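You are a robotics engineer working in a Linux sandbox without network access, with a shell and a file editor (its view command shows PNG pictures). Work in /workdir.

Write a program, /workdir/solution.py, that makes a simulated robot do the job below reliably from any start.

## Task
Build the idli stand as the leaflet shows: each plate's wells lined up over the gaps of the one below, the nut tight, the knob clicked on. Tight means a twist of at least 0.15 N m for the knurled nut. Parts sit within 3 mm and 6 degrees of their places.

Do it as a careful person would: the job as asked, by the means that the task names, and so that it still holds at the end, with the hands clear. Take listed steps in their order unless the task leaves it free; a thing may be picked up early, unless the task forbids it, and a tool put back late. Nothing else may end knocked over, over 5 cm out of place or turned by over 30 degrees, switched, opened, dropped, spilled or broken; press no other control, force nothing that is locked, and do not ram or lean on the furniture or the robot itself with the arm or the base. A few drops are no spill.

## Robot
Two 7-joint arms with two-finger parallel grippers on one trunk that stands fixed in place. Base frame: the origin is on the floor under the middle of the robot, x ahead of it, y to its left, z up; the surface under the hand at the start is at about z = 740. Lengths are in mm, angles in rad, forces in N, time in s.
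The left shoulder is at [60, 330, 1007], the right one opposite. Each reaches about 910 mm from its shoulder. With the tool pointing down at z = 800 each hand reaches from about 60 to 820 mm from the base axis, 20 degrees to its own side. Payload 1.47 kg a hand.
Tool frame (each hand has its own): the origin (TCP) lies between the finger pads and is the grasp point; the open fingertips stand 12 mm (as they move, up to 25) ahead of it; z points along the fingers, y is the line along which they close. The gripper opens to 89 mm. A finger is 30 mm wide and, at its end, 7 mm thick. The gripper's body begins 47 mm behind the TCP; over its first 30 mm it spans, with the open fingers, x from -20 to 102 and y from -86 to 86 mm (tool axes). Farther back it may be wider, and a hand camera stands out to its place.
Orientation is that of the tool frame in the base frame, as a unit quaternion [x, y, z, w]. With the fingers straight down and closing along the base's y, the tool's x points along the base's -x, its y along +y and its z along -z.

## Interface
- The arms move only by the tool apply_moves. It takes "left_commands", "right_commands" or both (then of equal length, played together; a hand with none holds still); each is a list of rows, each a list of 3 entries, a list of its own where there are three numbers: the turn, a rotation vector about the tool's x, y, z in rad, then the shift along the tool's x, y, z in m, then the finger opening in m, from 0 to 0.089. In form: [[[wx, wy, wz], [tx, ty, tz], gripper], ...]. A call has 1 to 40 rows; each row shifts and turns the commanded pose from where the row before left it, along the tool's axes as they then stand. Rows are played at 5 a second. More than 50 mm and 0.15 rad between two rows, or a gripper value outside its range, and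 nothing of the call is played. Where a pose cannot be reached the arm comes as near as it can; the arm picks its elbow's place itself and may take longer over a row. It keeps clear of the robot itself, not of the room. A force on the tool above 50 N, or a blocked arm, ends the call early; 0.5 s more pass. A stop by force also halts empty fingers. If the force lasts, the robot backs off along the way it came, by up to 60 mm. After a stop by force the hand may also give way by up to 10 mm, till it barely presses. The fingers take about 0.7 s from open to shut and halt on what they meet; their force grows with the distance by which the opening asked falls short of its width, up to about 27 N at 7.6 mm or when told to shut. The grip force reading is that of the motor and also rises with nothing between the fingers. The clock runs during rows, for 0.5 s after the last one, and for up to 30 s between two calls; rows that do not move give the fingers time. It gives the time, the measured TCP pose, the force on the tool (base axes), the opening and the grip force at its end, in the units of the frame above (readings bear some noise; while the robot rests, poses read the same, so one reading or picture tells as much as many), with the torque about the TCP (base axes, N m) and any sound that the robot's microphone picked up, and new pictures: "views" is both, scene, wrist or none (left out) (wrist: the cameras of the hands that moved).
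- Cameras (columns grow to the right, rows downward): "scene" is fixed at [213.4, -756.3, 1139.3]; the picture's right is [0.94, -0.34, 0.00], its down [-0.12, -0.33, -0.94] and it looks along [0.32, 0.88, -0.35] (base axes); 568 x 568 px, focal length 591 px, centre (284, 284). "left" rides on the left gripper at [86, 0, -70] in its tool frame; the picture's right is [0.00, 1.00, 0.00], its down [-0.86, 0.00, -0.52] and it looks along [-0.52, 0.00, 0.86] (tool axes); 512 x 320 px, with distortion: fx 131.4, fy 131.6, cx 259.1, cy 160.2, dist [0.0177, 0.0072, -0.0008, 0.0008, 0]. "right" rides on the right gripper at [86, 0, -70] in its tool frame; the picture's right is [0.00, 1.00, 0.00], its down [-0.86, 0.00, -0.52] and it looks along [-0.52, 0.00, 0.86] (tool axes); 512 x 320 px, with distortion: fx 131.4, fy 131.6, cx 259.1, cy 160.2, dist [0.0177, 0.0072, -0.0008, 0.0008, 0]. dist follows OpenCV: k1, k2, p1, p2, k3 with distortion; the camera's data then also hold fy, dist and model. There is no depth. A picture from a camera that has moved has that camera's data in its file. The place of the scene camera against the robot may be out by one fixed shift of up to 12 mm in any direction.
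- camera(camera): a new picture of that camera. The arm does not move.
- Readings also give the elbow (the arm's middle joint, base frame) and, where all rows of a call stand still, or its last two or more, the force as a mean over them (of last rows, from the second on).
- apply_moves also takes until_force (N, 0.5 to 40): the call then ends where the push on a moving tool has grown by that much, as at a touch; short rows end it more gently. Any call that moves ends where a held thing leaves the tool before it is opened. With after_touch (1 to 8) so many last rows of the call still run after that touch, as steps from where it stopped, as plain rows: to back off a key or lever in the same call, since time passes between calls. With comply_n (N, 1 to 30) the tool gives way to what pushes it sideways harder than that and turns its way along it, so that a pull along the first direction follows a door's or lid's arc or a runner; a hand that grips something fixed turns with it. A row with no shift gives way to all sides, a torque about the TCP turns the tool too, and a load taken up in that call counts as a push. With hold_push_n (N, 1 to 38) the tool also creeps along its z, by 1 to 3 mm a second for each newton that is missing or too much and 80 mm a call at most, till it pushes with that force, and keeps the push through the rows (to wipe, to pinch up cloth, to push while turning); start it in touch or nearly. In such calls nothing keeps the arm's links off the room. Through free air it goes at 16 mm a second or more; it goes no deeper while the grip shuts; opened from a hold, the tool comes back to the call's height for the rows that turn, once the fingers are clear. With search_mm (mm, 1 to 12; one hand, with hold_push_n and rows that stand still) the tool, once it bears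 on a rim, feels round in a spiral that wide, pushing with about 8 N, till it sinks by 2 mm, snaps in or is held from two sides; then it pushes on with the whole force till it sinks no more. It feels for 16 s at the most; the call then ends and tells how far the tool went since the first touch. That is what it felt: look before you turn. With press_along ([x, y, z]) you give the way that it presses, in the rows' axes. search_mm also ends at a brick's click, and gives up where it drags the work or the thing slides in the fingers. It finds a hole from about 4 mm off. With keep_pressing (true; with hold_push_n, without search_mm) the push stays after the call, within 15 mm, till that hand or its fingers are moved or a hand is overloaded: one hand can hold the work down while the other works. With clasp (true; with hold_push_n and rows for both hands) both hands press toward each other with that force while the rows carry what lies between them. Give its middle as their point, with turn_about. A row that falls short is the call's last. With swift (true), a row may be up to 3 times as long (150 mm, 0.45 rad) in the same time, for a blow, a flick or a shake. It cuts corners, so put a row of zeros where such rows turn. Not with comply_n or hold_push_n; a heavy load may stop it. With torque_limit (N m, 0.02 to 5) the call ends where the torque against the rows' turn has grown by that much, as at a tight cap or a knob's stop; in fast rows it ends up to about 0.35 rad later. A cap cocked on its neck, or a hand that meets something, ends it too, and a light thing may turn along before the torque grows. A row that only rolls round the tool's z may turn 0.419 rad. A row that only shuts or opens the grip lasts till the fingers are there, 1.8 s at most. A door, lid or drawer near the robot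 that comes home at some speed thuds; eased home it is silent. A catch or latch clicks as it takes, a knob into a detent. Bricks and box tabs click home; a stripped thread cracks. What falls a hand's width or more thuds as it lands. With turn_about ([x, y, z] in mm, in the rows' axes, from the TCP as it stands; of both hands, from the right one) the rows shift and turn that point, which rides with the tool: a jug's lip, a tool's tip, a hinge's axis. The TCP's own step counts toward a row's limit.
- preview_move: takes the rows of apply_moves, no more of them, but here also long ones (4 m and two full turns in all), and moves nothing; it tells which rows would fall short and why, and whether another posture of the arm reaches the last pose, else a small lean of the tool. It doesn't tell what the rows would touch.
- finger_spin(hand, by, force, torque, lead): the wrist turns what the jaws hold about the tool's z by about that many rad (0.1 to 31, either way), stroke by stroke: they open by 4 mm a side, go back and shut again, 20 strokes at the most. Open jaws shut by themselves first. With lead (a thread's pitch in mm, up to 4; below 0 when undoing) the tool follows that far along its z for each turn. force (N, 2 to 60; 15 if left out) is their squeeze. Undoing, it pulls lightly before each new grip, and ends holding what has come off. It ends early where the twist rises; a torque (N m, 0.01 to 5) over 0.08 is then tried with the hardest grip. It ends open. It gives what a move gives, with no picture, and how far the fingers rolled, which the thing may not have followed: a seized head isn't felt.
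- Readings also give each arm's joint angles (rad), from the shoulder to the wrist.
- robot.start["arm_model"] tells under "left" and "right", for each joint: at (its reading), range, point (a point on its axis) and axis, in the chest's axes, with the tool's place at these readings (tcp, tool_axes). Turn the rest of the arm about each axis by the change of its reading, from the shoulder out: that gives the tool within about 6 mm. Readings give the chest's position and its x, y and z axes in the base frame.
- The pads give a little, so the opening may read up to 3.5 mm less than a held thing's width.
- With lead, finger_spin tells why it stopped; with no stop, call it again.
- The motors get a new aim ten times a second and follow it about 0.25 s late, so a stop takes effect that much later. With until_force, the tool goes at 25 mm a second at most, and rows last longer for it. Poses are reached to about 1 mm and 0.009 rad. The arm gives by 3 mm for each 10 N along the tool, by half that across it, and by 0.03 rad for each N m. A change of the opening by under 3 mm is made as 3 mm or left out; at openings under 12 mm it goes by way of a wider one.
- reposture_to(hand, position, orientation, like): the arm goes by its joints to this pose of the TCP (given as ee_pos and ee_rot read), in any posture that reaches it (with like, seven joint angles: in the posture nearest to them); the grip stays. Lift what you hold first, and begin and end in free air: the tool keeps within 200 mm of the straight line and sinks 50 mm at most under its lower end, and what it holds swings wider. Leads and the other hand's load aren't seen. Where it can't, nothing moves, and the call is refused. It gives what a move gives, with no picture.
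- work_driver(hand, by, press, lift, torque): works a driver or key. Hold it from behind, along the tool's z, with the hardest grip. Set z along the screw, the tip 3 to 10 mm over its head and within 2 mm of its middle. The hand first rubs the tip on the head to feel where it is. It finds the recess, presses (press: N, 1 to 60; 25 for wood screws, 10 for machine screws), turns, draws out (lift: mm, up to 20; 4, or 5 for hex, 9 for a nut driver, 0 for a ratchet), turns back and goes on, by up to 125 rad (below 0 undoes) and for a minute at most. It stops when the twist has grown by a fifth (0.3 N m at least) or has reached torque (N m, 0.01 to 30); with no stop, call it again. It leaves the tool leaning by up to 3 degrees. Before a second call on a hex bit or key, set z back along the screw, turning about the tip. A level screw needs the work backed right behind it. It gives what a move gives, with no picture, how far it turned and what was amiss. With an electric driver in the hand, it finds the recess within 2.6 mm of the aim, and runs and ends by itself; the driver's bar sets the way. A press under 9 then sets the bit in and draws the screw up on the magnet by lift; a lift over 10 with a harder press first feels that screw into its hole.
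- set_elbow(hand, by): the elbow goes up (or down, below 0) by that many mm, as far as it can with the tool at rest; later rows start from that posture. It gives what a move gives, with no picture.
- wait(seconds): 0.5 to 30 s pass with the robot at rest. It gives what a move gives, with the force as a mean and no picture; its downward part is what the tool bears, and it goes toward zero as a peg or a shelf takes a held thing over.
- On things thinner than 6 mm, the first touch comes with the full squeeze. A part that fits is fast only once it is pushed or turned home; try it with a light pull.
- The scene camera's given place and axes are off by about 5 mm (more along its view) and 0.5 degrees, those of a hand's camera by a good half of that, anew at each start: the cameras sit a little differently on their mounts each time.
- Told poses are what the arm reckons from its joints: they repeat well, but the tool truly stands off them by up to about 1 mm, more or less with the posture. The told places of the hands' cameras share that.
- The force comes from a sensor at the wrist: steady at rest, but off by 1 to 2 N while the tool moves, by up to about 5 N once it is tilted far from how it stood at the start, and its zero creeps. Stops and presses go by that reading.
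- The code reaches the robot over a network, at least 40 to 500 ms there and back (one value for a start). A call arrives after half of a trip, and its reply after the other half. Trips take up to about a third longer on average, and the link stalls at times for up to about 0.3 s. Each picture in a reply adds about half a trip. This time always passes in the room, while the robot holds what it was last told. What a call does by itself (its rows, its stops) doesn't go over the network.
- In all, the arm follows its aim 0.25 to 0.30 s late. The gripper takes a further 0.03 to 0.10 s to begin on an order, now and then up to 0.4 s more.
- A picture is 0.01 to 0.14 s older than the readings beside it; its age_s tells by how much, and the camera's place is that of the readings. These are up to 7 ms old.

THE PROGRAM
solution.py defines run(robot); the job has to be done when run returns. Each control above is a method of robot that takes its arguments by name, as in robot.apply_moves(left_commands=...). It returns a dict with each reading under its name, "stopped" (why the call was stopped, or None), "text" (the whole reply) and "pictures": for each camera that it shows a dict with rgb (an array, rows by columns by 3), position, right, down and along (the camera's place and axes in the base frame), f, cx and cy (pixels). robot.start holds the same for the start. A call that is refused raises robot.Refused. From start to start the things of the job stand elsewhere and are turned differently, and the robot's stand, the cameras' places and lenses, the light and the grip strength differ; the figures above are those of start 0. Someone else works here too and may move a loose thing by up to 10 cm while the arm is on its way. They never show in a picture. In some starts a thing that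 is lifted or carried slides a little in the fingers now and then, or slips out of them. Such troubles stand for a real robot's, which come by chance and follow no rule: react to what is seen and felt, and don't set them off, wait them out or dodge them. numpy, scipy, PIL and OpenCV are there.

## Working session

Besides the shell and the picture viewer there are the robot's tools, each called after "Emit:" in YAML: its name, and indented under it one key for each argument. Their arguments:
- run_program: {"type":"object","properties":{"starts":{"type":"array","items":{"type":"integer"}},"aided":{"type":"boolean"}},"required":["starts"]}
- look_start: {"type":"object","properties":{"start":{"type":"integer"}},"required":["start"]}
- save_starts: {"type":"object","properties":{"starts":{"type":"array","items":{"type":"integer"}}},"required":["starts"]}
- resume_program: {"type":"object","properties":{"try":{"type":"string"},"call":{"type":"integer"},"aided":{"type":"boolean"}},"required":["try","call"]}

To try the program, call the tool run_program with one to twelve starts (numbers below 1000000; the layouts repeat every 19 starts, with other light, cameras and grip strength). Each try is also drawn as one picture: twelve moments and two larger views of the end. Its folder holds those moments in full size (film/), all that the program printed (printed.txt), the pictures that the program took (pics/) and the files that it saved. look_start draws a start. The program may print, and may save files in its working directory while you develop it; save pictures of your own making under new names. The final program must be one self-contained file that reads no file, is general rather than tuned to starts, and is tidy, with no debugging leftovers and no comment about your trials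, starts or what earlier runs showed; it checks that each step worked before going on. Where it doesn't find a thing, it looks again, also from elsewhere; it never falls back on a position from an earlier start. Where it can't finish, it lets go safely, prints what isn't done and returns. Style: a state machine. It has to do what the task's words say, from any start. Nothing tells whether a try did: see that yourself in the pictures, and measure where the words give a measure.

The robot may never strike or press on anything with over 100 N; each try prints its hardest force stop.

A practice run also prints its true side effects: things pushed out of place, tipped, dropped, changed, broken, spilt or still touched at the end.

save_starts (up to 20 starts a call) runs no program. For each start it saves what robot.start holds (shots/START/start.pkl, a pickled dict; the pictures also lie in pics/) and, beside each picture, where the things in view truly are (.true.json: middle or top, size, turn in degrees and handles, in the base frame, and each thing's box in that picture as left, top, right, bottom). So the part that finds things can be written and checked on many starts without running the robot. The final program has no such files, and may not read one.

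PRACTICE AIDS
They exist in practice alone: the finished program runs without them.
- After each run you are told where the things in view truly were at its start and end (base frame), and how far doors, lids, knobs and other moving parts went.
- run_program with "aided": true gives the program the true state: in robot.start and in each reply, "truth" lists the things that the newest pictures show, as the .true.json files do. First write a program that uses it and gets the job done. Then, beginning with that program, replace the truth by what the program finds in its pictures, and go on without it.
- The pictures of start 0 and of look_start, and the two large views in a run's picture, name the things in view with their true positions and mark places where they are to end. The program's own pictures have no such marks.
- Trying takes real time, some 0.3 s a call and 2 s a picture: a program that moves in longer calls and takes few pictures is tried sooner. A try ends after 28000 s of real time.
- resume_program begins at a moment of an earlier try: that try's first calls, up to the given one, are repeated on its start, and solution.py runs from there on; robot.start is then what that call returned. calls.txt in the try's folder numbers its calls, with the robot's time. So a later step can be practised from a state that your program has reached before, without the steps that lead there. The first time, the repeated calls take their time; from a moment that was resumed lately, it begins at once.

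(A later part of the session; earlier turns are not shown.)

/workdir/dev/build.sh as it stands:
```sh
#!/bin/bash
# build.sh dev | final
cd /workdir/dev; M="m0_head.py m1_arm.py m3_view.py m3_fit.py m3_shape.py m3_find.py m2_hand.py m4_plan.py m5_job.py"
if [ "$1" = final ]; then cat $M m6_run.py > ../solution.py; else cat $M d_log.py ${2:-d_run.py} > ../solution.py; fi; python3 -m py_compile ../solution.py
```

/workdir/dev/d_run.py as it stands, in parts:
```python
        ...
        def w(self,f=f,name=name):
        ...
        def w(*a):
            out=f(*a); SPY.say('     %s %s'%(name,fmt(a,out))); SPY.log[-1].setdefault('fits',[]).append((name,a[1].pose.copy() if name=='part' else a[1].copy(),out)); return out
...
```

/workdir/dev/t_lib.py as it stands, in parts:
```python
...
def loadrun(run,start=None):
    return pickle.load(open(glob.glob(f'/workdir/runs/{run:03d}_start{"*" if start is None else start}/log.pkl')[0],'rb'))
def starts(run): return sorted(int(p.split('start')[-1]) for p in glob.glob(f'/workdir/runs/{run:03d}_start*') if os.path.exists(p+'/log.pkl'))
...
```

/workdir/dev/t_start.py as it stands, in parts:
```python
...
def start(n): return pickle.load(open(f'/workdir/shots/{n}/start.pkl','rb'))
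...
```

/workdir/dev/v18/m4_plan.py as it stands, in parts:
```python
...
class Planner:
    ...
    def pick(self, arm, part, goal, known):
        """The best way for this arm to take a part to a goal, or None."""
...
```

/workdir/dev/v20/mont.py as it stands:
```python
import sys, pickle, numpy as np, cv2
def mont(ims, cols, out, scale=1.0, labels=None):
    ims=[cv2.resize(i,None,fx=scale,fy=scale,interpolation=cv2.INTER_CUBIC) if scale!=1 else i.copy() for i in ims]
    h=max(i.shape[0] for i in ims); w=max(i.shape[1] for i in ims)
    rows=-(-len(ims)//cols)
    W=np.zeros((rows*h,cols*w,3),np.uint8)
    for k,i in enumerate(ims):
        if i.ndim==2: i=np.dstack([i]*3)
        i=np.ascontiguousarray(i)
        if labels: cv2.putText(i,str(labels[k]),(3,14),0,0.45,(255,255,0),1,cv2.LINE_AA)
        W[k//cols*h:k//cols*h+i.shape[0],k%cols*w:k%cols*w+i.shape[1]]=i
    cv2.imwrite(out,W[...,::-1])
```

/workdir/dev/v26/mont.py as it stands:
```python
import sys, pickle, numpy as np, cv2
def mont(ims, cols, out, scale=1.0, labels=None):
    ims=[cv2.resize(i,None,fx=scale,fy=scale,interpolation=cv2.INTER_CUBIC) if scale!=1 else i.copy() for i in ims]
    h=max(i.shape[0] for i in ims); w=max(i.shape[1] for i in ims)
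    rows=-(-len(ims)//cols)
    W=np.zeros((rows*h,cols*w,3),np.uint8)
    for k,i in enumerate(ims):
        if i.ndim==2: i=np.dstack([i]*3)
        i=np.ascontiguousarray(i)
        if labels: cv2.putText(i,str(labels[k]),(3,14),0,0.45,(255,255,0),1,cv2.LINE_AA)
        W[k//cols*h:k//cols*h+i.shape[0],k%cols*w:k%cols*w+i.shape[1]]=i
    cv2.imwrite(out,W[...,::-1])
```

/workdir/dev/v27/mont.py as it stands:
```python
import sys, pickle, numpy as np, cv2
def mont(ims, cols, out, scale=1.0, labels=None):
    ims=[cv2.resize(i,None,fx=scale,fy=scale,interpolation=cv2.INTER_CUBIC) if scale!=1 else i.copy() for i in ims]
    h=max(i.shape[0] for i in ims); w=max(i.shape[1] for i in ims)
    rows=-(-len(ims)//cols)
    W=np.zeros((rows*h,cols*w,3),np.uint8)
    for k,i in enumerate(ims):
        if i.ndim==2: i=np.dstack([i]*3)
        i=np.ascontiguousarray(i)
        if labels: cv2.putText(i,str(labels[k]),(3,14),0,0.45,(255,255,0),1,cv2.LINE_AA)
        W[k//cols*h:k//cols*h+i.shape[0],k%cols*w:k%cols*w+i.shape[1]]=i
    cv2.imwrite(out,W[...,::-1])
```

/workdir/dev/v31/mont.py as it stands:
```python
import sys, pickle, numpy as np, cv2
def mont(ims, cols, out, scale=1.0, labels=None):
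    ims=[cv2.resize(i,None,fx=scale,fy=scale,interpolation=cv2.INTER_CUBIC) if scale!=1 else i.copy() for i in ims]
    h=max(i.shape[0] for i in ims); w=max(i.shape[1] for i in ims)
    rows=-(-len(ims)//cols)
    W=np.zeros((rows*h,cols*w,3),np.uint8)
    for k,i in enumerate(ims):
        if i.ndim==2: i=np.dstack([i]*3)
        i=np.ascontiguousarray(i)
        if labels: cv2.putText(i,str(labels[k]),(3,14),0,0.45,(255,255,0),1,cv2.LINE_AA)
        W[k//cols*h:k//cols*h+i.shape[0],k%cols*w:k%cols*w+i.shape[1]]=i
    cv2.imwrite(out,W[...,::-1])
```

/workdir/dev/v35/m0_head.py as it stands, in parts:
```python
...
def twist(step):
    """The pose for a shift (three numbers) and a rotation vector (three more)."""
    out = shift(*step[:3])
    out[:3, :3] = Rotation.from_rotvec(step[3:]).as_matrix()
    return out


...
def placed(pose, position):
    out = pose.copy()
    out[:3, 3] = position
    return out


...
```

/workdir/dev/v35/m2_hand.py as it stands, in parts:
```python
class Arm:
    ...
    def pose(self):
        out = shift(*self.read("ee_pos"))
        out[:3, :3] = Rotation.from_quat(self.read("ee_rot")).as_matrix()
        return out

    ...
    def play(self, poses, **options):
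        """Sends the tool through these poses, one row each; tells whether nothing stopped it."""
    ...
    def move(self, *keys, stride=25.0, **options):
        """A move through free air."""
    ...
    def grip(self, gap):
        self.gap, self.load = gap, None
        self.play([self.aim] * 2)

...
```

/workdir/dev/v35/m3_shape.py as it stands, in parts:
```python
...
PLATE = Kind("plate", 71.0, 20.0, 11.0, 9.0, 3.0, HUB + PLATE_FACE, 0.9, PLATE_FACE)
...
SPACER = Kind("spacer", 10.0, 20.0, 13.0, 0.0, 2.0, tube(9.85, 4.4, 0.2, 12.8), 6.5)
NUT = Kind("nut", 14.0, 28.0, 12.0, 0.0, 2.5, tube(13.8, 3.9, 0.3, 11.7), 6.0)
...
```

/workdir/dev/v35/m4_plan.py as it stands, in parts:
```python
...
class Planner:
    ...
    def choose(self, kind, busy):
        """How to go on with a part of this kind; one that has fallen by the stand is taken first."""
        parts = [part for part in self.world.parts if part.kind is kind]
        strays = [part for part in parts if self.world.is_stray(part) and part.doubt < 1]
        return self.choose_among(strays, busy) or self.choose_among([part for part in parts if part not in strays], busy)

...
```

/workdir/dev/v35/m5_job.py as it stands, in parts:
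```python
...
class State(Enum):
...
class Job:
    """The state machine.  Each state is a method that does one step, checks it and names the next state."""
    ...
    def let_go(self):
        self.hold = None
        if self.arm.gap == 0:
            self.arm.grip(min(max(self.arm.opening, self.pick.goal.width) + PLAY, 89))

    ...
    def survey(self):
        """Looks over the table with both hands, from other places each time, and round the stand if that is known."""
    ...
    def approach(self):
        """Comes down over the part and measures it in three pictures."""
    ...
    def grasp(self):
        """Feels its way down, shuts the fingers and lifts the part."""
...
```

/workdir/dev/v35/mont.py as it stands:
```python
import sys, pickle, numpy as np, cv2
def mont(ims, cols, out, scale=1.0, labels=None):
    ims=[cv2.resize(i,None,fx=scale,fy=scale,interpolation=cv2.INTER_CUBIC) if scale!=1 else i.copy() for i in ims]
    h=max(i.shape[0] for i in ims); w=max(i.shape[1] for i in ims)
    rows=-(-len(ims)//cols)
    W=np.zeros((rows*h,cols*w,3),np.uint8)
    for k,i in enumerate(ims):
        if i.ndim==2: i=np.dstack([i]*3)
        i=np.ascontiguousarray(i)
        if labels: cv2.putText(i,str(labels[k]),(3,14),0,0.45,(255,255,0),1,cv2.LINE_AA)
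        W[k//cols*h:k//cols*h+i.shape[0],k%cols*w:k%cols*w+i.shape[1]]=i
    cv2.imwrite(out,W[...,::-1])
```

```bash
cd /workdir/dev; export OMP_NUM_THREADS=1; cat > t_tmp.py <<'EOF'
from t_lib import *
for st in starts(35):
  L=loadrun(35,st)
  for i,e in enumerate(L):
    s=e.get('stopped') or ''
    if 'left the tool' in s or (e.get('heard') and 'thud' in str(e['heard'])):
        c='left' if ('left_commands' in e['kw'] or e['kw'].get('hand')=='left') else 'right'
        print(st,e['call'],e['tag'],e['extra'].get('kind'),c,np.round(e[c+'_ee_pos']),'open',e[c+'_opening'],'|',s[:70],'|',e.get('heard'))
EOF
python3 t_tmp.py; sed -n 28,33p ../runs/035_start174/calls.txt | cut -c1-250
```

```text
171 394 grasp nut right [644. -33. 790.] open 0.0 | stopped in row 6 (right hand): the held thing left the tool; the comma | None
171 456 carry nut right [623. -26. 987.] open 40.0 |  | thud
172 379 carry nut right [483.  50. 988.] open 40.0 |  | thud
173 417 carry nut right [596. 194. 988.] open 40.0 |  | thud
173 623 carry knob right [588. 189. 998.] open 46.4 |  | thud
173 624 carry knob right [587. 190. 998.] open 0.0 |  | thud
174 30 carry plate right [571. -86. 990.] open 0.0 | stopped in row 14 (right hand): the held thing left the tool; the comm | thud
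174 98 grasp plate right [571. -87. 799.] open 0.0 | stopped in row 5 (right hand): the held thing left the tool; the comma | None
174 293 carry plate left [570. -83. 988.] open 0.0 | stopped in row 13 (left hand): the held thing left the tool; the comma | None
174 482 carry plate right [567. -78. 987.] open 0.0 | stopped in row 19 (right hand): the held thing left the tool; the comm | None
176 163 grasp plate left [355. 554. 842.] open 0.0 | stopped in row 5 (left hand): the held thing left the tool; the comman | None
177 85 grasp plate right [440. 337. 837.] open 0.0 | stopped in row 4 (right hand): the held thing left the tool; the comma | None
177 274 carry plate left [540. 148. 990.] open 0.0 | stopped in row 9 (left hand): the held thing left the tool; the comman | None
177 346 grasp plate left [512. 287. 866.] open 0.0 | stopped in row 5 (left hand): the held thing left the tool; the comman | None
177 468 carry plate left [536. 152. 988.] open 0.0 | stopped in row 7 (left hand): the held thing left the tool; the comman | None
177 750 carry knob right [595.   8. 978.] open 0.0 | stopped in row 21 (right hand): the held thing left the tool; the comm | thud
178 35 carry plate right [464.  12. 906.] open 0.0 | stopped in row 7 (right hand): the held thing left the tool; the comma | None
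178 459 carry nut right [626.  56. 944.] open 40.0 |  | thud
178 611 carry knob right [ 544.  114. 1000.] open 46.4 |  | thud
178 612 carry knob right [ 544.  113. 1000.] open 0.0 |  | thud
179 450 carry nut right [652. -19. 945.] open 40.0 |  | thud
179 590 carry knob right [ 595.  114. 1000.] open 46.4 |  | thud
179 591 carry knob right [ 595.  114. 1000.] open 0.0 |  | thud
181 29 carry plate right [548. 112. 979.] open 0.0 | stopped in row 12 (right hand): the held thing left the tool; the comm | thud
181 194 carry spacer right [689. 116. 840.] open 0.0 | stopped in row 4 (right hand): the held thing left the tool; the comma | None
184 210 carry plate left [604. 445. 845.] open 0.0 | stopped in row 6 (left hand): the held thing left the tool; the comman | None
184 280 thread plate left [661. 203. 964.] open 0.0 | stopped in row 4 (left hand): the held thing left the tool; the comman | None
184 313 carry spacer left [713. 331. 951.] open 0.0 | stopped in row 11 (left hand): the held thing left the tool; the comma | thud
184 569 carry nut right [660.  57. 988.] open 40.0 |  | thud
184 762 carry knob right [ 658.  198. 1002.] open 46.4 |  | thud
184 764 recover knob right [ 658.  197. 1003.] open 47.9 |  | thud
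28 61.3 s apply_moves
29 63.1 s apply_moves
30 67.4 s apply_moves
31 69.0 s apply_moves
32 70.6 s apply_moves
33 72.2 s apply_moves
```

View /workdir/runs/035_start174/film.png

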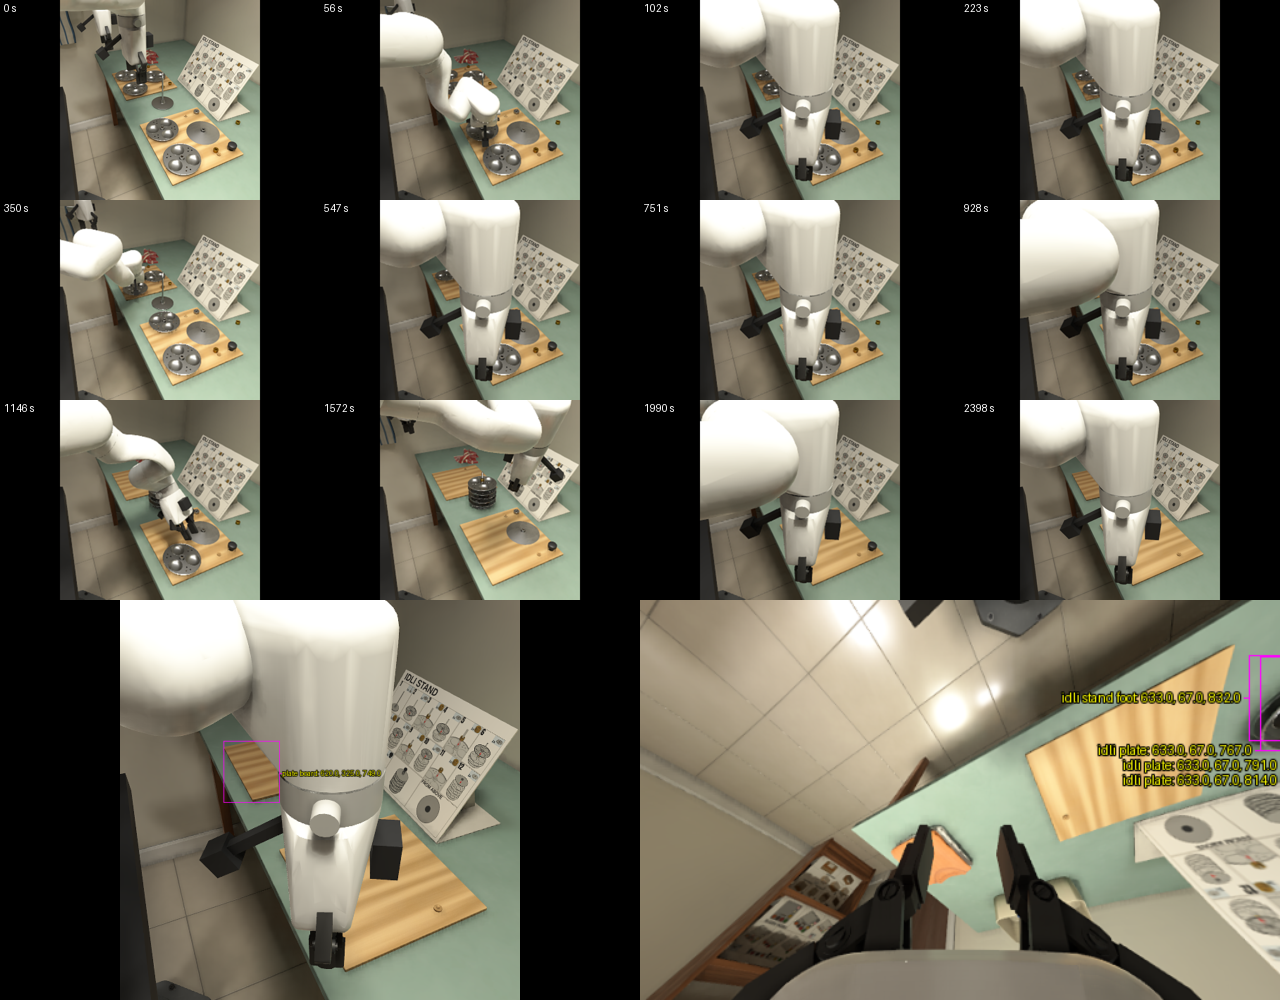

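```bash
cd /workdir/dev; export OMP_NUM_THREADS=1; cat > t_fall.py <<'EOF'
from t_survey import *
for run in map(int,sys.argv[1:]):
 for st in starts(run):
  L=loadrun(run,st); stand=None
  for i,e in enumerate(L):
    for n,g,o in e.get('fits',[]):
        if n=='stand' and o[1]>0.45: stand=o[0][:3,3]
    s=e.get('stopped') or ''
    c='left' if ('left_commands' in e['kw'] or e['kw'].get('hand')=='left') else 'right'
    if 'hold' in e and e['tag'] in('carry','grasp','thread','set_down') and L[i-1].get(c+'_gripper_force',0)>10 and 10<L[i-1][c+'_opening']<36 and not 10<e[c+'_opening']<36 and e['kw'].get(c+'_commands',0)>2:
        T=placed(twist(np.r_[0,0,0,Rotation.from_quat(e[c+'_ee_rot']).as_rotvec()]),e[c+'_ee_pos']); h=(T@e['hold'])[:3,3]
        if h[2]>900: print(run,st,e['call'],e['tag'],e['extra']['step'],e['extra']['kind'],'inj' if e[c+'_opening']>30 else 'nat','z %.0f r %.0f'%(h[2],np.linalg.norm((h-stand)[:2])),s[11:18],'of',e['kw'][c+'_commands'],e.get('heard'))
EOF
python3 t_fall.py 20 21 22 23 24 25 27 31 35
```

```text
20 78 363 carry 10 hood nat z 986 r 62 row 7 ( of 7 None
20 90 336 carry 10 hood nat z 987 r 18 row 5 ( of 5 None
21 107 29 carry 0 plate nat z 956 r 158 row 14  of 14 thud
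27 141 38 thread 0 plate nat z 920 r 1 row 17  of 19 thud
27 151 350 carry 7 spacer nat z 955 r 138 row 24  of 24 thud
31 153 630 carry 11 nut inj z 956 r 1  of 8 None
31 154 312 carry 9 spacer nat z 954 r 138 row 23  of 24 thud
31 154 561 carry 11 nut inj z 956 r 1  of 6 None
31 155 437 carry 11 nut inj z 956 r 1  of 8 thud
31 156 689 carry 12 knob inj z 957 r 24  of 5 thud
31 157 461 carry 11 nut inj z 955 r 48  of 4 thud
31 157 594 carry 12 knob inj z 937 r 1  of 11 None
31 161 431 carry 11 nut inj z 956 r 1  of 6 None
31 162 406 carry 11 nut inj z 956 r 1  of 6 None
31 163 527 carry 12 knob inj z 956 r 1  of 7 None
31 166 341 carry 11 nut inj z 956 r 47  of 4 thud
31 167 438 carry 11 nut inj z 955 r 24  of 5 thud
31 168 511 carry 11 nut inj z 956 r 142  of 25 thud
31 168 713 carry 12 knob inj z 956 r 1  of 6 thud
31 170 750 carry 12 knob inj z 957 r 0  of 8 None
35 171 456 carry 11 nut inj z 956 r 141  of 12 thud
35 171 596 carry 12 knob inj z 956 r 1  of 8 None
35 172 379 carry 11 nut inj z 956 r 1  of 6 thud
35 173 417 carry 11 nut inj z 956 r 23  of 5 thud
35 173 623 carry 12 knob inj z 956 r 25  of 5 thud
35 174 30 carry 0 plate nat z 957 r 158 row 14  of 14 thud
35 174 293 carry 4 plate nat z 955 r 159 row 13  of 14 None
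35 174 482 carry 8 plate nat z 954 r 158 row 19  of 20 None
35 174 701 carry 11 nut inj z 956 r 25  of 5 None
35 174 844 carry 12 knob inj z 953 r 1  of 11 None
35 176 453 carry 11 nut inj z 947 r 1  of 11 None
35 177 274 carry 6 plate nat z 957 r 2 row 9 ( of 9 None
35 177 468 carry 8 plate nat z 955 r 11 row 7 ( of 9 None
35 177 624 carry 11 nut inj z 957 r 1  of 7 None
35 177 750 carry 12 knob nat z 936 r 145 row 21  of 23 thud
35 178 459 carry 11 nut inj z 912 r 142  of 8 thud
35 178 611 carry 12 knob inj z 957 r 48  of 4 thud
35 179 450 carry 11 nut inj z 913 r 141  of 8 thud
35 179 590 carry 12 knob inj z 956 r 1  of 8 thud
35 181 29 carry 0 plate nat z 947 r 157 row 12  of 14 thud
35 184 280 thread 6 plate nat z 931 r 1 row 4 ( of 4 None
35 184 313 carry 7 spacer nat z 919 r 139 row 11  of 14 thud
35 184 569 carry 11 nut inj z 956 r 142  of 16 thud
35 184 762 carry 12 knob inj z 957 r 0  of 9 thud
```

```bash
cd /workdir/dev; sed -n '/^\[8 .*choose/,$p' ../runs/035_start174/trace.txt | grep -v "^     stand\|^     held" | cut -c1-170 | head -90; python3 t_drop.py 35
```

```text
[8 t1131 c467 cpu1] choose plate right [ 542.  -296.3  760.3] cost 1.00 
     part [ 542.  -296.5  756.2] tilt 1 [69. 65.]
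     part [ 542.  -296.6  756.1] tilt 1 [68. 65. 58.]
[8 t1151 c476 cpu1] approach 
[8 t1162 c481 cpu0] grasp open 20.7
!! carry: the plate has left the fingers
[8 t1168 c483 cpu0] recover 
[8 t1262 c533 cpu11] survey [631.9  67. ] h(696,-209) p(575,-89) s(862,-210) k(745,-334) n(743,-85)
[8 t1262 c533 cpu1] choose plate right [575.2 -88.6 758. ] cost 0.89 
     part [576.2 -88.6 756.1] tilt 1 [66. 64.]
     part [576.2 -88.6 756.2] tilt 1 [66. 63. 57.]
[8 t1288 c540 cpu1] approach 
[8 t1298 c545 cpu0] grasp open 20.7
[8 t1307 c548 cpu1] carry 
     feel False [631.6  66.9 915. ] dF [ 0.5  0.1 -0.7]
[8 t1319 c553 cpu0] thread [631.6  66.9 915. ] 
     feel True [631.7  67.1 908.9] dF [ 0.   0.3 -0.2]
     feel False [632.1  67.1 888.7] dF [ 0.8 -1.   0.6]
     feel True [632.   66.8 876. ] dF [ 0.1  0.5 -1.1]
     feel False [632.1  67.5 868.3] dF [-0.5  0.3  0. ]
     feel True [631.5  67.2 860.1] dF [ 0.8 -0.6  1.9]
[8 t1358 c568 cpu1] seat [631.6  67.2 860. ] 
[9 t1362 c570 cpu0] release 
!! choose: no spacer is in sight and in reach
[9 t1362 c570 cpu0] recover 
[9 t1444 c615 cpu4] survey [631.9  67.2] h(696,-209) s(872,-218) k(745,-334) n(743,-85)
[9 t1444 c615 cpu1] choose spacer right [ 872.3 -217.9  746.5] cost 2.49 STAGE
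     part [ 881.5 -220.3  738.5] tilt 0 [70. 70.]
     part [ 881.5 -221.   738.5] tilt 0 [67. 66. 85.]
[9 t1467 c622 cpu3] approach 
[9 t1477 c627 cpu0] grasp open 18.9
     feel True [573.3 -83.4 747.5] dF [ 0.4 -0.1  0.9]
[9 t1494 c632 cpu0] set_down 
[9 t1494 c632 cpu2] choose spacer left [573.3 -83.4 754. ] cost 0.60 
     part [574.4 -85.  748.5] tilt 0 [82. 84.]
     part [574.5 -85.1 748.4] tilt 0 [82. 83. 85.]
[9 t1515 c640 cpu0] approach 
[9 t1525 c645 cpu0] grasp open 18.4
[9 t1533 c648 cpu0] carry 
     feel False [634.   67.5 916.6] dF [ 0.3 -0.2 -0.1]
[9 t1544 c653 cpu0] thread [634.   67.5 916.6] 
     feel False [633.7  67.2 888.2] dF [ 0.1 -0.4 -0.2]
     feel False [633.6  67.  879.2] dF [ 0.6 -0.3 -0.2]
     feel True [633.5  66.9 874.2] dF [0.  0.  0.6]
[9 t1554 c656 cpu0] seat [633.5  66.9 874.2] 
[10 t1557 c658 cpu0] release 
[10 t1557 c658 cpu1] choose hood right [ 696.1 -209.3  761.4] cost 0.89 
     part [ 695.6 -209.1  756.5] tilt 0 [65. 68.]
     part [ 695.6 -209.2  756.5] tilt 0 [65. 68. 60.]
[10 t1581 c669 cpu0] approach 
[10 t1591 c674 cpu0] grasp open 20.7
[10 t1600 c677 cpu1] carry 
     feel False [631.4  67.3 915.6] dF [-0.2  0.3 -0.2]
[10 t1612 c682 cpu0] thread [631.4  67.3 915.6] 
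     feel False [630.9  67.6 891.8] dF [ 0.2 -0.2  0.1]
     feel True [631.3  67.2 885. ] dF [-0.2 -0.1  1.8]
[10 t1621 c685 cpu0] seat [631.3  67.2 884.6] 
[11 t1626 c687 cpu0] release 
[11 t1626 c687 cpu1] choose nut right [742.6 -85.  755. ] cost 0.60 
     part [743.6 -84.8 747.4] tilt 0 [66. 69.]
     part [743.6 -84.8 747.6] tilt 0 [65. 66. 60.]
[11 t1643 c693 cpu10] approach 
[11 t1659 c698 cpu0] grasp open 26.0
!! INJECT nut 50 of 142
!! carry: the nut has left the fingers
[11 t1670 c703 cpu0] recover 
[11 t1763 c754 cpu4] survey [631.6  67.7] k(745,-332) n(547,-118)
[11 t1763 c754 cpu2] choose nut right [ 547.5 -117.5  755. ] cost 0.64 
     part [ 546.4 -110.4  761.3] tilt 90 [65. 66.]
[11 t1780 c760 cpu4] approach 
[11 t1780 c760 cpu2] choose nut right [ 549.1 -115.7  761.3] cost 1.15 
     part [ 544.9 -109.1  761.5] tilt 90 [59. 67.]
     part [ 545.  -108.7  761.5] tilt 90 [60. 67. 44.]
[11 t1808 c769 cpu8] approach 
[11 t1823 c774 cpu0] grasp open 26.0
[11 t1834 c777 cpu0] carry 
     feel False [632.5  67.2 916.8] dF [0.  0.3 0.2]
[11 t1845 c782 cpu0] thread [632.5  67.2 916.8] 
     feel False [632.5  67.3 909.6] dF [-0.1 -0.3 -0.2]
     feel True [632.3  67.1 903.7] dF [ 0.  -0.2  0.4]
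[11 t1850 c784 cpu0] seat [632.3  67.1 903.7] 
[12 t1854 c786 cpu0] release 
[12 t1854 c786 cpu0] choose 
[12 t2038 c802 cpu0] screw [631.5  65.6 927.1] the twist at the wrist rose to the torque asked for
[12 t2074 c824 cpu0] tighten [631.1  65.5 925.3] None
[12 t2074 c824 cpu1] choose knob right [ 745.1 -331.8  764.5] cost 0.65 
     part [ 744.7 -333.1  745.8] tilt 0 [78. 78.]
     part [ 744.7 -333.3  746.4] tilt 0 [76. 76. 76.]
[12 t2107 c836 cpu6] approach 
[12 t2117 c841 cpu0] grasp open 33.7
171 4 186 real seat: the plate has left th -> no survey
171 11 c395 real grasp: the nut has left the -> [('r157', 'z755', 'tilt0')] seat 897.0 OK
171 11 c458 low nut 9 of 10 -> [('r141', 'z755', 'tilt0')] seat 897.0 OK
171 12 c602 knob 118 of 145 -> [('r184', 'z764', 'tilt180')] seat 909.0 OK
172 11 c385 nut 82 of 142 -> [('r123', 'z752', 'tilt147')] seat 897.0 OK
172 12 c562 low knob 4 of 20 -> [('r270', 'z766', 'tilt96')] seat 909.0 OK
173 11 c419 nut 48 of 142 -> [('r108', 'z746', 'tilt0')] seat 897.0 OK
173 12 c625 knob 45 of 145 -> [('r513', 'z61', 'tilt66')] seat 909.0 
174 0 c31 real carry: the plate has left t -> [('r160', 'z759', 'tilt0')] seat 766.0 OK
174 0 c99 real grasp: the plate has left t -> [('r161', 'z759', 'tilt0')] seat 766.0 OK
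174 4 c294 real carry: the plate has left t -> [('r134', 'z763', 'tilt6')] seat 814.0 OK
174 8 c483 real carry: the plate has left t -> [('r165', 'z759', 'tilt0')] seat 862.0 OK
174 11 c703 nut 50 of 142 -> [('r200', 'z762', 'tilt90')] seat 897.0 OK
174 12 c850 knob 149 of 145 -> [('r138', 'z755', 'tilt180')] seat 909.0 OK
175 11 c430 low nut 7 of 23 -> [('r273', 'z755', 'tilt0')] seat 897.0 OK
175 12 c565 low knob 9 of 20 -> [('r208', 'z764', 'tilt0')] seat 909.0 OK
176 4 c164 real grasp: the plate has left t -> [('r454', 'z755', 'tilt9')] seat 814.0 OK
176 11 450 nut 151 of 142 -> no survey
176 12 c497 low knob 2 of 20 -> [('r269', 'z764', 'tilt67')] seat 909.0 OK
177 2 c86 real grasp: the plate has left t -> [('r215', 'z759', 'tilt0')] seat 790.0 OK
177 6 c282 real carry: the plate has left t -> [('r123', 'z783', 'tilt27')] seat 838.0 OK
177 6 c347 real grasp: the plate has left t -> [('r123', 'z783', 'tilt27')] seat 838.0 OK
177 8 c469 real carry: the plate has left t -> [('r140', 'z763', 'tilt8')] seat 862.0 OK
177 11 c630 nut 85 of 142 -> [('r30', 'z892', 'tilt10')] seat 897.0 OK
177 12 c751 real carry: the knob has left th -> [('r200', 'z757', 'tilt96')] seat 909.0 
178 0 c36 real carry: the plate has left t -> [('r149', 'z759', 'tilt0')] seat 766.0 OK
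178 11 c461 low nut 5 of 10 -> [('r139', 'z752', 'tilt33')] seat 897.0 OK
178 12 c613 knob 23 of 145 -> [('r558', 'z63', 'tilt96')] seat 909.0 
179 11 c452 low nut 5 of 10 -> [('r144', 'z755', 'tilt0')] seat 897.0 OK
179 12 c596 knob 116 of 145 -> [('r279', 'z17', 'tilt96')] seat 909.0 
180 11 c377 low nut 15 of 25 -> [('r164', 'z755', 'tilt0')] seat 897.0 OK
180 12 c487 low knob 9 of 22 -> [('r177', 'z764', 'tilt180')] seat 909.0 OK
181 0 c30 real carry: the plate has left t -> [('r137', 'z755', 'tilt6')] seat 766.0 OK
181 3 c195 real carry: the spacer has left  -> [('r69', 'z749', 'tilt90')] seat 801.0 OK
184 6 c211 real carry: the plate has left t -> [('r254', 'z759', 'tilt0')] seat 838.0 OK
184 6 277 real thread: the plate has left  -> no survey
184 7 c314 real carry: the spacer has left  -> [('r137', 'z755', 'tilt0')] seat 849.0 OK
184 11 c571 low nut 13 of 14 -> [('r153', 'z755', 'tilt180')] seat 897.0 OK
184 12 c768 knob 134 of 145 -> [('r569', 'z61', 'tilt67')] seat 909.0 
```

```bash
cd /workdir/dev; cat > d_fall.py <<'EOF'

HEIGHTS={(568,110):110,(482,54):135,(589,219):155,(571,112):170,(524,162):182,(599,114):192,(440,66):204,(633,64):215}
def run(robot):
    job=Job(robot); job.survey(); w=job.world
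    t=[t for t in robot.start['truth'] if 'foot' in t['name']]
    c=t[0]['centre'][:2] if t else w.stand[:2,3]
    h=HEIGHTS[min(HEIGHTS,key=lambda k:np.linalg.norm(np.subtract(k,c)))]; out=[]
    for kind in (PLATE,SPACER,NUT):
        try:
            for _ in range(3):
                job.pick=job.planner.choose(kind,job.arm)
                if job.approach() is State.GRASP: break
            z0=job.pick.grasp[2,3]; job.grasp(); a=job.arm
            a.move(placed(a.aim,np.append(a.aim[:2,3],z0+h))); dz=a.pose[2,3]-z0; a.load=None; job.hold=None
            a.grip(kind.width+30); a.play([a.aim]*5); out.append('%s %.0f'%(kind.name[0],dz))
        except Trouble as e: out.append(kind.name[0]+' x'); job.arm.load=None; job.let_go()
    print(' '.join(out))
EOF
./build.sh dev d_fall.py
```

```text
(no output)
```

Emit:
run_program:
  starts: [171,172,173,175,178,179,180,174]
  aided: true

```text
start 171: the program ran to its end; ended at 131 s after 59 calls; force stops 0; side effects: none; picture: runs/036_start171/film.png
truly, at the start (base frame, mm): idli stand foot middle [568.0, 110.0, 832.0], turned -73.0 degrees; idli plate middle [443.0, 461.0, 759.0], turned 100.0 degrees; brass spacer middle [636.0, 512.0, 755.0], turned 145.0 degrees; idli plate middle [443.0, 289.0, 759.0], turned 165.0 degrees; brass spacer middle [585.0, 250.0, 759.0], turned 90.0 degrees; idli plate middle [597.0, 375.0, 759.0], turned 130.0 degrees; brass spacer middle [645.0, 250.0, 759.0], turned 90.0 degrees; idli plate middle [443.0, -69.0, 759.0], turned -170.0 degrees; brass spacer middle [585.0, -30.0, 759.0], turned 90.0 degrees; idli plate middle [443.0, -241.0, 759.0], turned 115.0 degrees; brass spacer middle [565.0, -286.0, 755.0], turned -50.0 degrees; drip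 hood middle [597.0, -155.0, 759.0], turned 90.0 degrees; knurled nut middle [645.0, -30.0, 755.0], turned 90.0 degrees; black lifting knob middle [645.0, -280.0, 764.0], turned 90.0 degrees; hood board middle [520.0, -155.0, 749.0], turned -90.0 degrees; plate board middle [520.0, 375.0, 749.0], turned -90.0 degrees
truly, at the end (base frame, mm): idli stand foot middle [568.0, 110.0, 832.0], turned -73.0 degrees; idli plate middle [443.0, 461.0, 759.0], turned 100.0 degrees; brass spacer middle [636.0, 512.0, 755.0], turned 145.0 degrees; idli plate middle [443.0, 289.0, 759.0], turned 165.0 degrees; brass spacer middle [585.0, 250.0, 759.0], turned 90.0 degrees; idli plate middle [597.0, 375.0, 759.0], turned 130.0 degrees; brass spacer middle [645.0, 250.0, 759.0], turned 90.0 degrees; idli plate middle [442.0, -69.0, 759.0], turned -163.0 degrees; brass spacer middle [594.0, -47.0, 758.0], turned 28.0 degrees; idli plate middle [443.0, -241.0, 759.0], turned 115.0 degrees; brass spacer middle [565.0, -286.0, 755.0], turned -50.0 degrees; drip hood middle [597.0, -155.0, 759.0], turned 90.0 degrees; knurled nut middle [645.0, -30.0, 755.0], turned 90.0 degrees; black lifting knob middle [645.0, -280.0, 764.0], turned 90.0 degrees; idli stand leaflet middle [812.0, 65.0, 873.0], turned -93.0 degrees; hood board middle [520.0, -155.0, 749.0], turned -90.0 degrees
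p 111 s 110 n 110

start 172: the program ran to its end; ended at 148 s after 59 calls; force stops 0; side effects: none; picture: runs/036_start172/film.png
truly, at the start (base frame, mm): idli stand foot middle [482.0, 54.0, 832.0], turned -116.0 degrees; idli plate middle [393.0, 411.0, 759.0], turned 100.0 degrees; brass spacer middle [500.0, 459.0, 755.0], turned 169.0 degrees; idli plate middle [393.0, 239.0, 759.0], turned 165.0 degrees; brass spacer middle [535.0, 200.0, 759.0], turned 90.0 degrees; idli plate middle [547.0, 325.0, 759.0], turned 130.0 degrees; brass spacer middle [595.0, 200.0, 759.0], turned 90.0 degrees; idli plate middle [376.0, -124.0, 759.0], turned -170.0 degrees; brass spacer middle [517.0, -84.0, 759.0], turned 90.0 degrees; idli plate middle [377.0, -296.0, 759.0], turned 115.0 degrees; brass spacer middle [519.0, -334.0, 759.0], turned 90.0 degrees; drip hood middle [530.0, -209.0, 759.0], turned 90.0 degrees; knurled nut middle [577.0, -83.0, 755.0], turned 90.0 degrees; black lifting knob middle [579.0, -333.0, 764.0], turned 90.0 degrees; hood board middle [453.0, -209.0, 749.0], turned -90.0 degrees; plate board middle [470.0, 325.0, 749.0], turned -90.0 degrees
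truly, at the end (base frame, mm): idli stand foot middle [482.0, 54.0, 832.0], turned -116.0 degrees; idli plate middle [393.0, 411.0, 759.0], turned 100.0 degrees; brass spacer middle [500.0, 459.0, 755.0], turned 169.0 degrees; idli plate middle [393.0, 238.0, 759.0], turned 157.0 degrees; brass spacer middle [535.0, 200.0, 759.0], turned 90.0 degrees; idli plate middle [547.0, 325.0, 759.0], turned 130.0 degrees; brass spacer middle [595.0, 200.0, 759.0], turned 90.0 degrees; idli plate middle [376.0, -124.0, 759.0], turned -170.0 degrees; brass spacer middle [518.0, -84.0, 759.0], turned 91.0 degrees; idli plate middle [377.0, -296.0, 759.0], turned 115.0 degrees; brass spacer middle [519.0, -334.0, 759.0], turned 90.0 degrees; drip hood middle [530.0, -209.0, 759.0], turned 90.0 degrees; knurled nut middle [577.0, -84.0, 755.0], turned 91.0 degrees; black lifting knob middle [579.0, -333.0, 764.0], turned 90.0 degrees; idli stand leaflet middle [760.0, 4.0, 873.0], turned -89.0 degrees; hood board middle [453.0, -209.0, 749.0], turned -90.0 degrees
p 135 s 135 n 135

start 173: the program ran to its end; ended at 150 s after 69 calls; force stops 0; side effects: none; picture: runs/036_start173/film.png
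truly, at the start (base frame, mm): idli stand foot middle [589.0, 219.0, 832.0], turned -81.0 degrees; idli plate middle [493.0, 561.0, 759.0], turned 100.0 degrees; brass spacer middle [714.0, 605.0, 755.0], turned -167.0 degrees; idli plate middle [493.0, 389.0, 759.0], turned 165.0 degrees; brass spacer middle [658.0, 346.0, 755.0], turned 154.0 degrees; idli plate middle [647.0, 475.0, 759.0], turned 130.0 degrees; brass spacer middle [695.0, 350.0, 759.0], turned 90.0 degrees; idli plate middle [493.0, 31.0, 759.0], turned -170.0 degrees; brass spacer middle [635.0, 70.0, 759.0], turned 90.0 degrees; idli plate middle [493.0, -141.0, 759.0], turned 115.0 degrees; brass spacer middle [660.0, -163.0, 755.0], turned 66.0 degrees; drip hood middle [647.0, -55.0, 759.0], turned 90.0 degrees; knurled nut middle [695.0, 70.0, 755.0], turned 90.0 degrees; black lifting knob middle [718.0, -178.0, 764.0], turned -13.0 degrees; plate board middle [570.0, 475.0, 749.0], turned -90.0 degrees; hood board middle [570.0, -55.0, 749.0], turned -90.0 degrees
truly, at the end (base frame, mm): idli stand foot middle [589.0, 219.0, 832.0], turned -81.0 degrees; idli plate middle [493.0, 561.0, 759.0], turned 100.0 degrees; brass spacer middle [714.0, 605.0, 755.0], turned -167.0 degrees; idli plate middle [493.0, 389.0, 759.0], turned 165.0 degrees; brass spacer middle [658.0, 346.0, 755.0], turned 154.0 degrees; idli plate middle [647.0, 475.0, 759.0], turned 130.0 degrees; brass spacer middle [695.0, 350.0, 759.0], turned 90.0 degrees; idli plate middle [493.0, 30.0, 759.0], turned -162.0 degrees; brass spacer middle [635.0, 71.0, 759.0], turned 107.0 degrees; idli plate middle [493.0, -141.0, 759.0], turned 115.0 degrees; brass spacer middle [660.0, -163.0, 755.0], turned 66.0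 degrees; drip hood middle [647.0, -55.0, 759.0], turned 90.0 degrees; knurled nut middle [696.0, 68.0, 755.0], turned 92.0 degrees; black lifting knob middle [718.0, -178.0, 764.0], turned -13.0 degrees; idli stand leaflet middle [857.0, 163.0, 873.0], turned -94.0 degrees; hood board middle [570.0, -55.0, 749.0], turned -90.0 degrees
p 155 s 154 n 156

start 175: the program ran to its end; ended at 136 s after 60 calls; force stops 0; side effects: none; picture: runs/036_start175/film.png
truly, at the start (base frame, mm): idli stand foot middle [571.0, 112.0, 832.0], turned -103.0 degrees; idli plate middle [493.0, 461.0, 759.0], turned 100.0 degrees; brass spacer middle [672.0, 535.0, 755.0], turned 15.0 degrees; idli plate middle [493.0, 289.0, 759.0], turned 165.0 degrees; brass spacer middle [635.0, 250.0, 759.0], turned 90.0 degrees; idli plate middle [647.0, 375.0, 759.0], turned 130.0 degrees; brass spacer middle [695.0, 250.0, 759.0], turned 90.0 degrees; idli plate middle [486.0, -71.0, 759.0], turned -171.0 degrees; brass spacer middle [628.0, -34.0, 759.0], turned 89.0 degrees; idli plate middle [482.0, -243.0, 759.0], turned 114.0 degrees; brass spacer middle [748.0, -197.0, 746.0], turned 180.0 degrees; drip hood middle [638.0, -160.0, 759.0], turned 89.0 degrees; knurled nut middle [805.0, -170.0, 746.0], turned -10.0 degrees; black lifting knob middle [675.0, -267.0, 764.0], turned 43.0 degrees; plate board middle [570.0, 375.0, 749.0], turned -90.0 degrees; idli stand leaflet middle [840.0, 110.0, 873.0], turned -90.0 degrees
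truly, at the end (base frame, mm): idli stand foot middle [571.0, 112.0, 832.0], turned -103.0 degrees; idli plate middle [493.0, 461.0, 759.0], turned 100.0 degrees; brass spacer middle [672.0, 535.0, 755.0], turned 15.0 degrees; idli plate middle [493.0, 289.0, 759.0], turned 165.0 degrees; brass spacer middle [635.0, 250.0, 759.0], turned 90.0 degrees; idli plate middle [647.0, 375.0, 759.0], turned 130.0 degrees; brass spacer middle [695.0, 250.0, 759.0], turned 90.0 degrees; idli plate middle [485.0, -70.0, 759.0], turned -171.0 degrees; brass spacer middle [628.0, -33.0, 759.0], turned 124.0 degrees; idli plate middle [482.0, -243.0, 759.0], turned 114.0 degrees; brass spacer middle [748.0, -197.0, 746.0], turned 180.0 degrees; drip hood middle [638.0, -160.0, 759.0], turned 89.0 degrees; knurled nut middle [806.0, -171.0, 746.0], turned 2.0 degrees; black lifting knob middle [675.0, -267.0, 764.0], turned 43.0 degrees; idli stand leaflet middle [840.0, 110.0, 873.0], turned -90.0 degrees; hood board middle [561.0, -158.0, 749.0], turned -91.0 degrees
p 170 s 170 n 169

start 178: the program ran to its end; ended at 152 s after 65 calls; force stops 0; side effects: none; picture: runs/036_start178/film.png
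truly, at the start (base frame, mm): idli stand foot middle [524.0, 162.0, 832.0], turned -92.0 degrees; idli plate middle [443.0, 511.0, 759.0], turned 100.0 degrees; brass spacer middle [633.0, 577.0, 755.0], turned -11.0 degrees; idli plate middle [443.0, 339.0, 759.0], turned 165.0 degrees; brass spacer middle [585.0, 300.0, 759.0], turned 90.0 degrees; idli plate middle [597.0, 425.0, 759.0], turned 130.0 degrees; brass spacer middle [645.0, 300.0, 759.0], turned 90.0 degrees; idli plate middle [443.0, -19.0, 759.0], turned -170.0 degrees; brass spacer middle [585.0, 20.0, 759.0], turned 90.0 degrees; idli plate middle [443.0, -191.0, 759.0], turned 115.0 degrees; brass spacer middle [585.0, -230.0, 759.0], turned 90.0 degrees; drip hood middle [597.0, -105.0, 759.0], turned 90.0 degrees; knurled nut middle [645.0, 20.0, 755.0], turned 90.0 degrees; black lifting knob middle [692.0, -218.0, 755.0], turned 122.0 degrees; plate board middle [520.0, 425.0, 749.0], turned -90.0 degrees; hood board middle [520.0, -105.0, 749.0], turned -90.0 degrees
truly, at the end (base frame, mm): idli stand foot middle [524.0, 162.0, 832.0], turned -92.0 degrees; idli plate middle [443.0, 511.0, 759.0], turned 100.0 degrees; brass spacer middle [633.0, 577.0, 755.0], turned -11.0 degrees; idli plate middle [443.0, 339.0, 759.0], turned 165.0 degrees; brass spacer middle [585.0, 300.0, 759.0], turned 90.0 degrees; idli plate middle [597.0, 425.0, 759.0], turned 130.0 degrees; brass spacer middle [645.0, 300.0, 759.0], turned 90.0 degrees; idli plate middle [443.0, -19.0, 759.0], turned -170.0 degrees; brass spacer middle [586.0, 21.0, 759.0], turned 78.0 degrees; idli plate middle [443.0, -191.0, 759.0], turned 115.0 degrees; brass spacer middle [585.0, -230.0, 759.0], turned 90.0 degrees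; drip hood middle [597.0, -105.0, 759.0], turned 90.0 degrees; knurled nut middle [645.0, 19.0, 755.0], turned 90.0 degrees; black lifting knob middle [692.0, -218.0, 755.0], turned 122.0 degrees; idli stand leaflet middle [795.0, 189.0, 873.0], turned -90.0 degrees; hood board middle [520.0, -105.0, 749.0], turned -90.0 degrees
p 183 s 182 n 183

start 179: the program ran to its end; ended at 141 s after 63 calls; force stops 0; side effects: none; picture: runs/036_start179/film.png
truly, at the start (base frame, mm): idli stand foot middle [599.0, 114.0, 832.0], turned -94.0 degrees; idli plate middle [446.0, 481.0, 759.0], turned -104.0 degrees; brass spacer middle [667.0, 537.0, 755.0], turned -131.0 degrees; idli plate middle [493.0, 289.0, 759.0], turned 165.0 degrees; brass spacer middle [635.0, 250.0, 759.0], turned 90.0 degrees; idli plate middle [647.0, 375.0, 759.0], turned 130.0 degrees; brass spacer middle [695.0, 250.0, 759.0], turned 90.0 degrees; idli plate middle [493.0, -69.0, 759.0], turned -170.0 degrees; brass spacer middle [635.0, -30.0, 759.0], turned 90.0 degrees; idli plate middle [493.0, -241.0, 759.0], turned 115.0 degrees; brass spacer middle [651.0, -278.0, 758.0], turned 36.0 degrees; drip hood middle [647.0, -155.0, 759.0], turned 90.0 degrees; knurled nut middle [691.0, -18.0, 755.0], turned 121.0 degrees; black lifting knob middle [803.0, -283.0, 755.0], turned 176.0 degrees; hood board middle [570.0, -155.0, 749.0], turned -90.0 degrees; plate board middle [570.0, 375.0, 749.0], turned -90.0 degrees
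truly, at the end (base frame, mm): idli stand foot middle [599.0, 114.0, 832.0], turned -94.0 degrees; idli plate middle [446.0, 481.0, 759.0], turned -104.0 degrees; brass spacer middle [667.0, 537.0, 755.0], turned -131.0 degrees; idli plate middle [493.0, 289.0, 759.0], turned 165.0 degrees; brass spacer middle [635.0, 250.0, 759.0], turned 90.0 degrees; idli plate middle [647.0, 375.0, 759.0], turned 130.0 degrees; brass spacer middle [695.0, 250.0, 759.0], turned 90.0 degrees; idli plate middle [493.0, -69.0, 759.0], turned -170.0 degrees; brass spacer middle [636.0, -29.0, 759.0], turned 111.0 degrees; idli plate middle [493.0, -241.0, 759.0], turned 115.0 degrees; brass spacer middle [651.0, -278.0, 758.0], turned 36.0 degrees; drip hood middle [647.0, -155.0, 759.0], turned 90.0 degrees; knurled nut middle [692.0, -28.0, 755.0], turned 129.0 degrees; black lifting knob middle [803.0, -283.0, 755.0], turned 176.0 degrees; hood board middle [570.0, -155.0, 749.0], turned -90.0 degrees; idli stand leaflet middle [861.0, 168.0, 873.0], turned -87.0 degrees
p 192 s 192 n x

start 180: the program ran to its end; ended at 131 s after 59 calls; force stops 0; side effects: none; picture: runs/036_start180/film.png
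truly, at the start (base frame, mm): idli stand foot middle [440.0, 66.0, 832.0], turned -9.0 degrees; idli plate middle [393.0, 411.0, 759.0], turned 100.0 degrees; brass spacer middle [620.0, 496.0, 751.0], turned -15.0 degrees; idli plate middle [393.0, 239.0, 759.0], turned 165.0 degrees; brass spacer middle [548.0, 192.0, 758.0], turned -150.0 degrees; idli plate middle [547.0, 325.0, 759.0], turned 130.0 degrees; brass spacer middle [595.0, 200.0, 759.0], turned 90.0 degrees; idli plate middle [391.0, -114.0, 759.0], turned -172.0 degrees; brass spacer middle [534.0, -80.0, 759.0], turned 88.0 degrees; idli plate middle [386.0, -286.0, 759.0], turned 113.0 degrees; brass spacer middle [526.0, -330.0, 759.0], turned 88.0 degrees; drip hood middle [542.0, -205.0, 759.0], turned 88.0 degrees; knurled nut middle [743.0, -261.0, 746.0], turned -148.0 degrees; black lifting knob middle [600.0, -335.0, 764.0], turned 106.0 degrees; hood board middle [465.0, -203.0, 749.0], turned -92.0 degrees; plate board middle [470.0, 325.0, 749.0], turned -90.0 degrees
truly, at the end (base frame, mm): idli stand foot middle [440.0, 66.0, 832.0], turned -9.0 degrees; idli plate middle [393.0, 411.0, 759.0], turned 100.0 degrees; brass spacer middle [620.0, 496.0, 751.0], turned -15.0 degrees; idli plate middle [392.0, 240.0, 759.0], turned 156.0 degrees; brass spacer middle [548.0, 192.0, 758.0], turned -150.0 degrees; idli plate middle [547.0, 325.0, 759.0], turned 130.0 degrees; brass spacer middle [595.0, 200.0, 759.0], turned 90.0 degrees; idli plate middle [391.0, -114.0, 759.0], turned -172.0 degrees; brass spacer middle [534.0, -80.0, 759.0], turned 83.0 degrees; idli plate middle [386.0, -286.0, 759.0], turned 113.0 degrees; brass spacer middle [526.0, -330.0, 759.0], turned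 88.0 degrees; drip hood middle [542.0, -205.0, 759.0], turned 88.0 degrees; knurled nut middle [716.0, -236.0, 746.0], turned -139.0 degrees; black lifting knob middle [600.0, -335.0, 764.0], turned 106.0 degrees; plate board middle [470.0, 325.0, 749.0], turned -90.0 degrees; hood board middle [465.0, -203.0, 749.0], turned -92.0 degrees
p 204 s 204 n 204

start 174: the program ran to its end; ended at 173 s after 70 calls; force stops 0; side effects: none; picture: runs/036_start174/film.png
truly, at the start (base frame, mm): idli stand foot middle [633.0, 64.0, 832.0], turned 90.0 degrees; idli plate middle [543.0, 411.0, 759.0], turned 100.0 degrees; brass spacer middle [714.0, 465.0, 755.0], turned -105.0 degrees; idli plate middle [543.0, 239.0, 759.0], turned 165.0 degrees; brass spacer middle [690.0, 184.0, 757.0], turned 35.0 degrees; idli plate middle [697.0, 325.0, 759.0], turned 130.0 degrees; brass spacer middle [745.0, 200.0, 759.0], turned 90.0 degrees; idli plate middle [542.0, -124.0, 759.0], turned -170.0 degrees; brass spacer middle [881.0, -223.0, 746.0], turned -89.0 degrees; idli plate middle [543.0, -296.0, 759.0], turned 115.0 degrees; brass spacer middle [683.0, -317.0, 755.0], turned -149.0 degrees; drip hood middle [697.0, -210.0, 759.0], turned 90.0 degrees; knurled nut middle [744.0, -85.0, 755.0], turned 90.0 degrees; black lifting knob middle [745.0, -335.0, 764.0], turned 90.0 degrees; hood board middle [620.0, -210.0, 749.0], turned -90.0 degrees; plate board middle [620.0, 325.0, 749.0], turned -90.0 degrees
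truly, at the end (base frame, mm): idli stand foot middle [633.0, 64.0, 832.0], turned 90.0 degrees; idli plate middle [543.0, 411.0, 759.0], turned 100.0 degrees; brass spacer middle [714.0, 465.0, 755.0], turned -105.0 degrees; idli plate middle [543.0, 239.0, 759.0], turned 165.0 degrees; brass spacer middle [690.0, 184.0, 757.0], turned 35.0 degrees; idli plate middle [697.0, 325.0, 759.0], turned 130.0 degrees; brass spacer middle [744.0, 200.0, 759.0], turned 119.0 degrees; idli plate middle [542.0, -125.0, 759.0], turned -178.0 degrees; brass spacer middle [881.0, -223.0, 746.0], turned -89.0 degrees; idli plate middle [543.0, -296.0, 759.0], turned 115.0 degrees; brass spacer middle [683.0, -317.0, 755.0], turned -149.0 degrees; drip hood middle [697.0, -210.0, 759.0], turned 90.0 degrees; knurled nut middle [743.0, -85.0, 755.0], turned 83.0 degrees; black lifting knob middle [745.0, -335.0, 764.0], turned 90.0 degrees; idli stand leaflet middle [907.0, 29.0, 873.0], turned -92.0 degrees; hood board middle [620.0, -210.0, 749.0], turned -90.0 degrees
p 216 s 216 n 216
```

```bash
cd /workdir/dev; cat > d_fall.py <<'EOF'

HEIGHTS={(568,110):150,(482,54):175,(571,112):190,(524,162):202,(633,64):215}
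def run(robot):
    job=Job(robot); job.state=job.survey(); w=job.world; c=w.stand[:2,3]
    h=HEIGHTS[min(HEIGHTS,key=lambda k:np.linalg.norm(np.subtract(k,c)))]; out=[]; done=set()
    while len(w.stack)<2 and job.setbacks<4:
        try:
            if job.state is State.CARRY and job.kind not in done:
                done.add(job.kind); a=job.arm; z0=job.pick.grasp[2,3]; part=job.pick.part
                a.move(placed(a.aim,np.append(a.aim[:2,3],z0+h))); dz=a.pose[2,3]-z0; a.load=None; job.hold=None
                a.grip(job.kind.width+30); a.play([a.aim]*5); out.append('%s %.0f'%(job.kind.name[0],dz))
                part.measured=False; w.parts=[part]+[p for p in w.parts if p.kind is not part.kind]; job.state=State.CHOOSE
            job.state=getattr(job,job.state.name.lower())()
        except Trouble as e: out.append(str(e)); job.setbacks+=1; job.failed,job.state=job.state,State.RECOVER
    print(' '.join(out))
EOF
./build.sh dev d_fall.py
```

```text
(no output)
```

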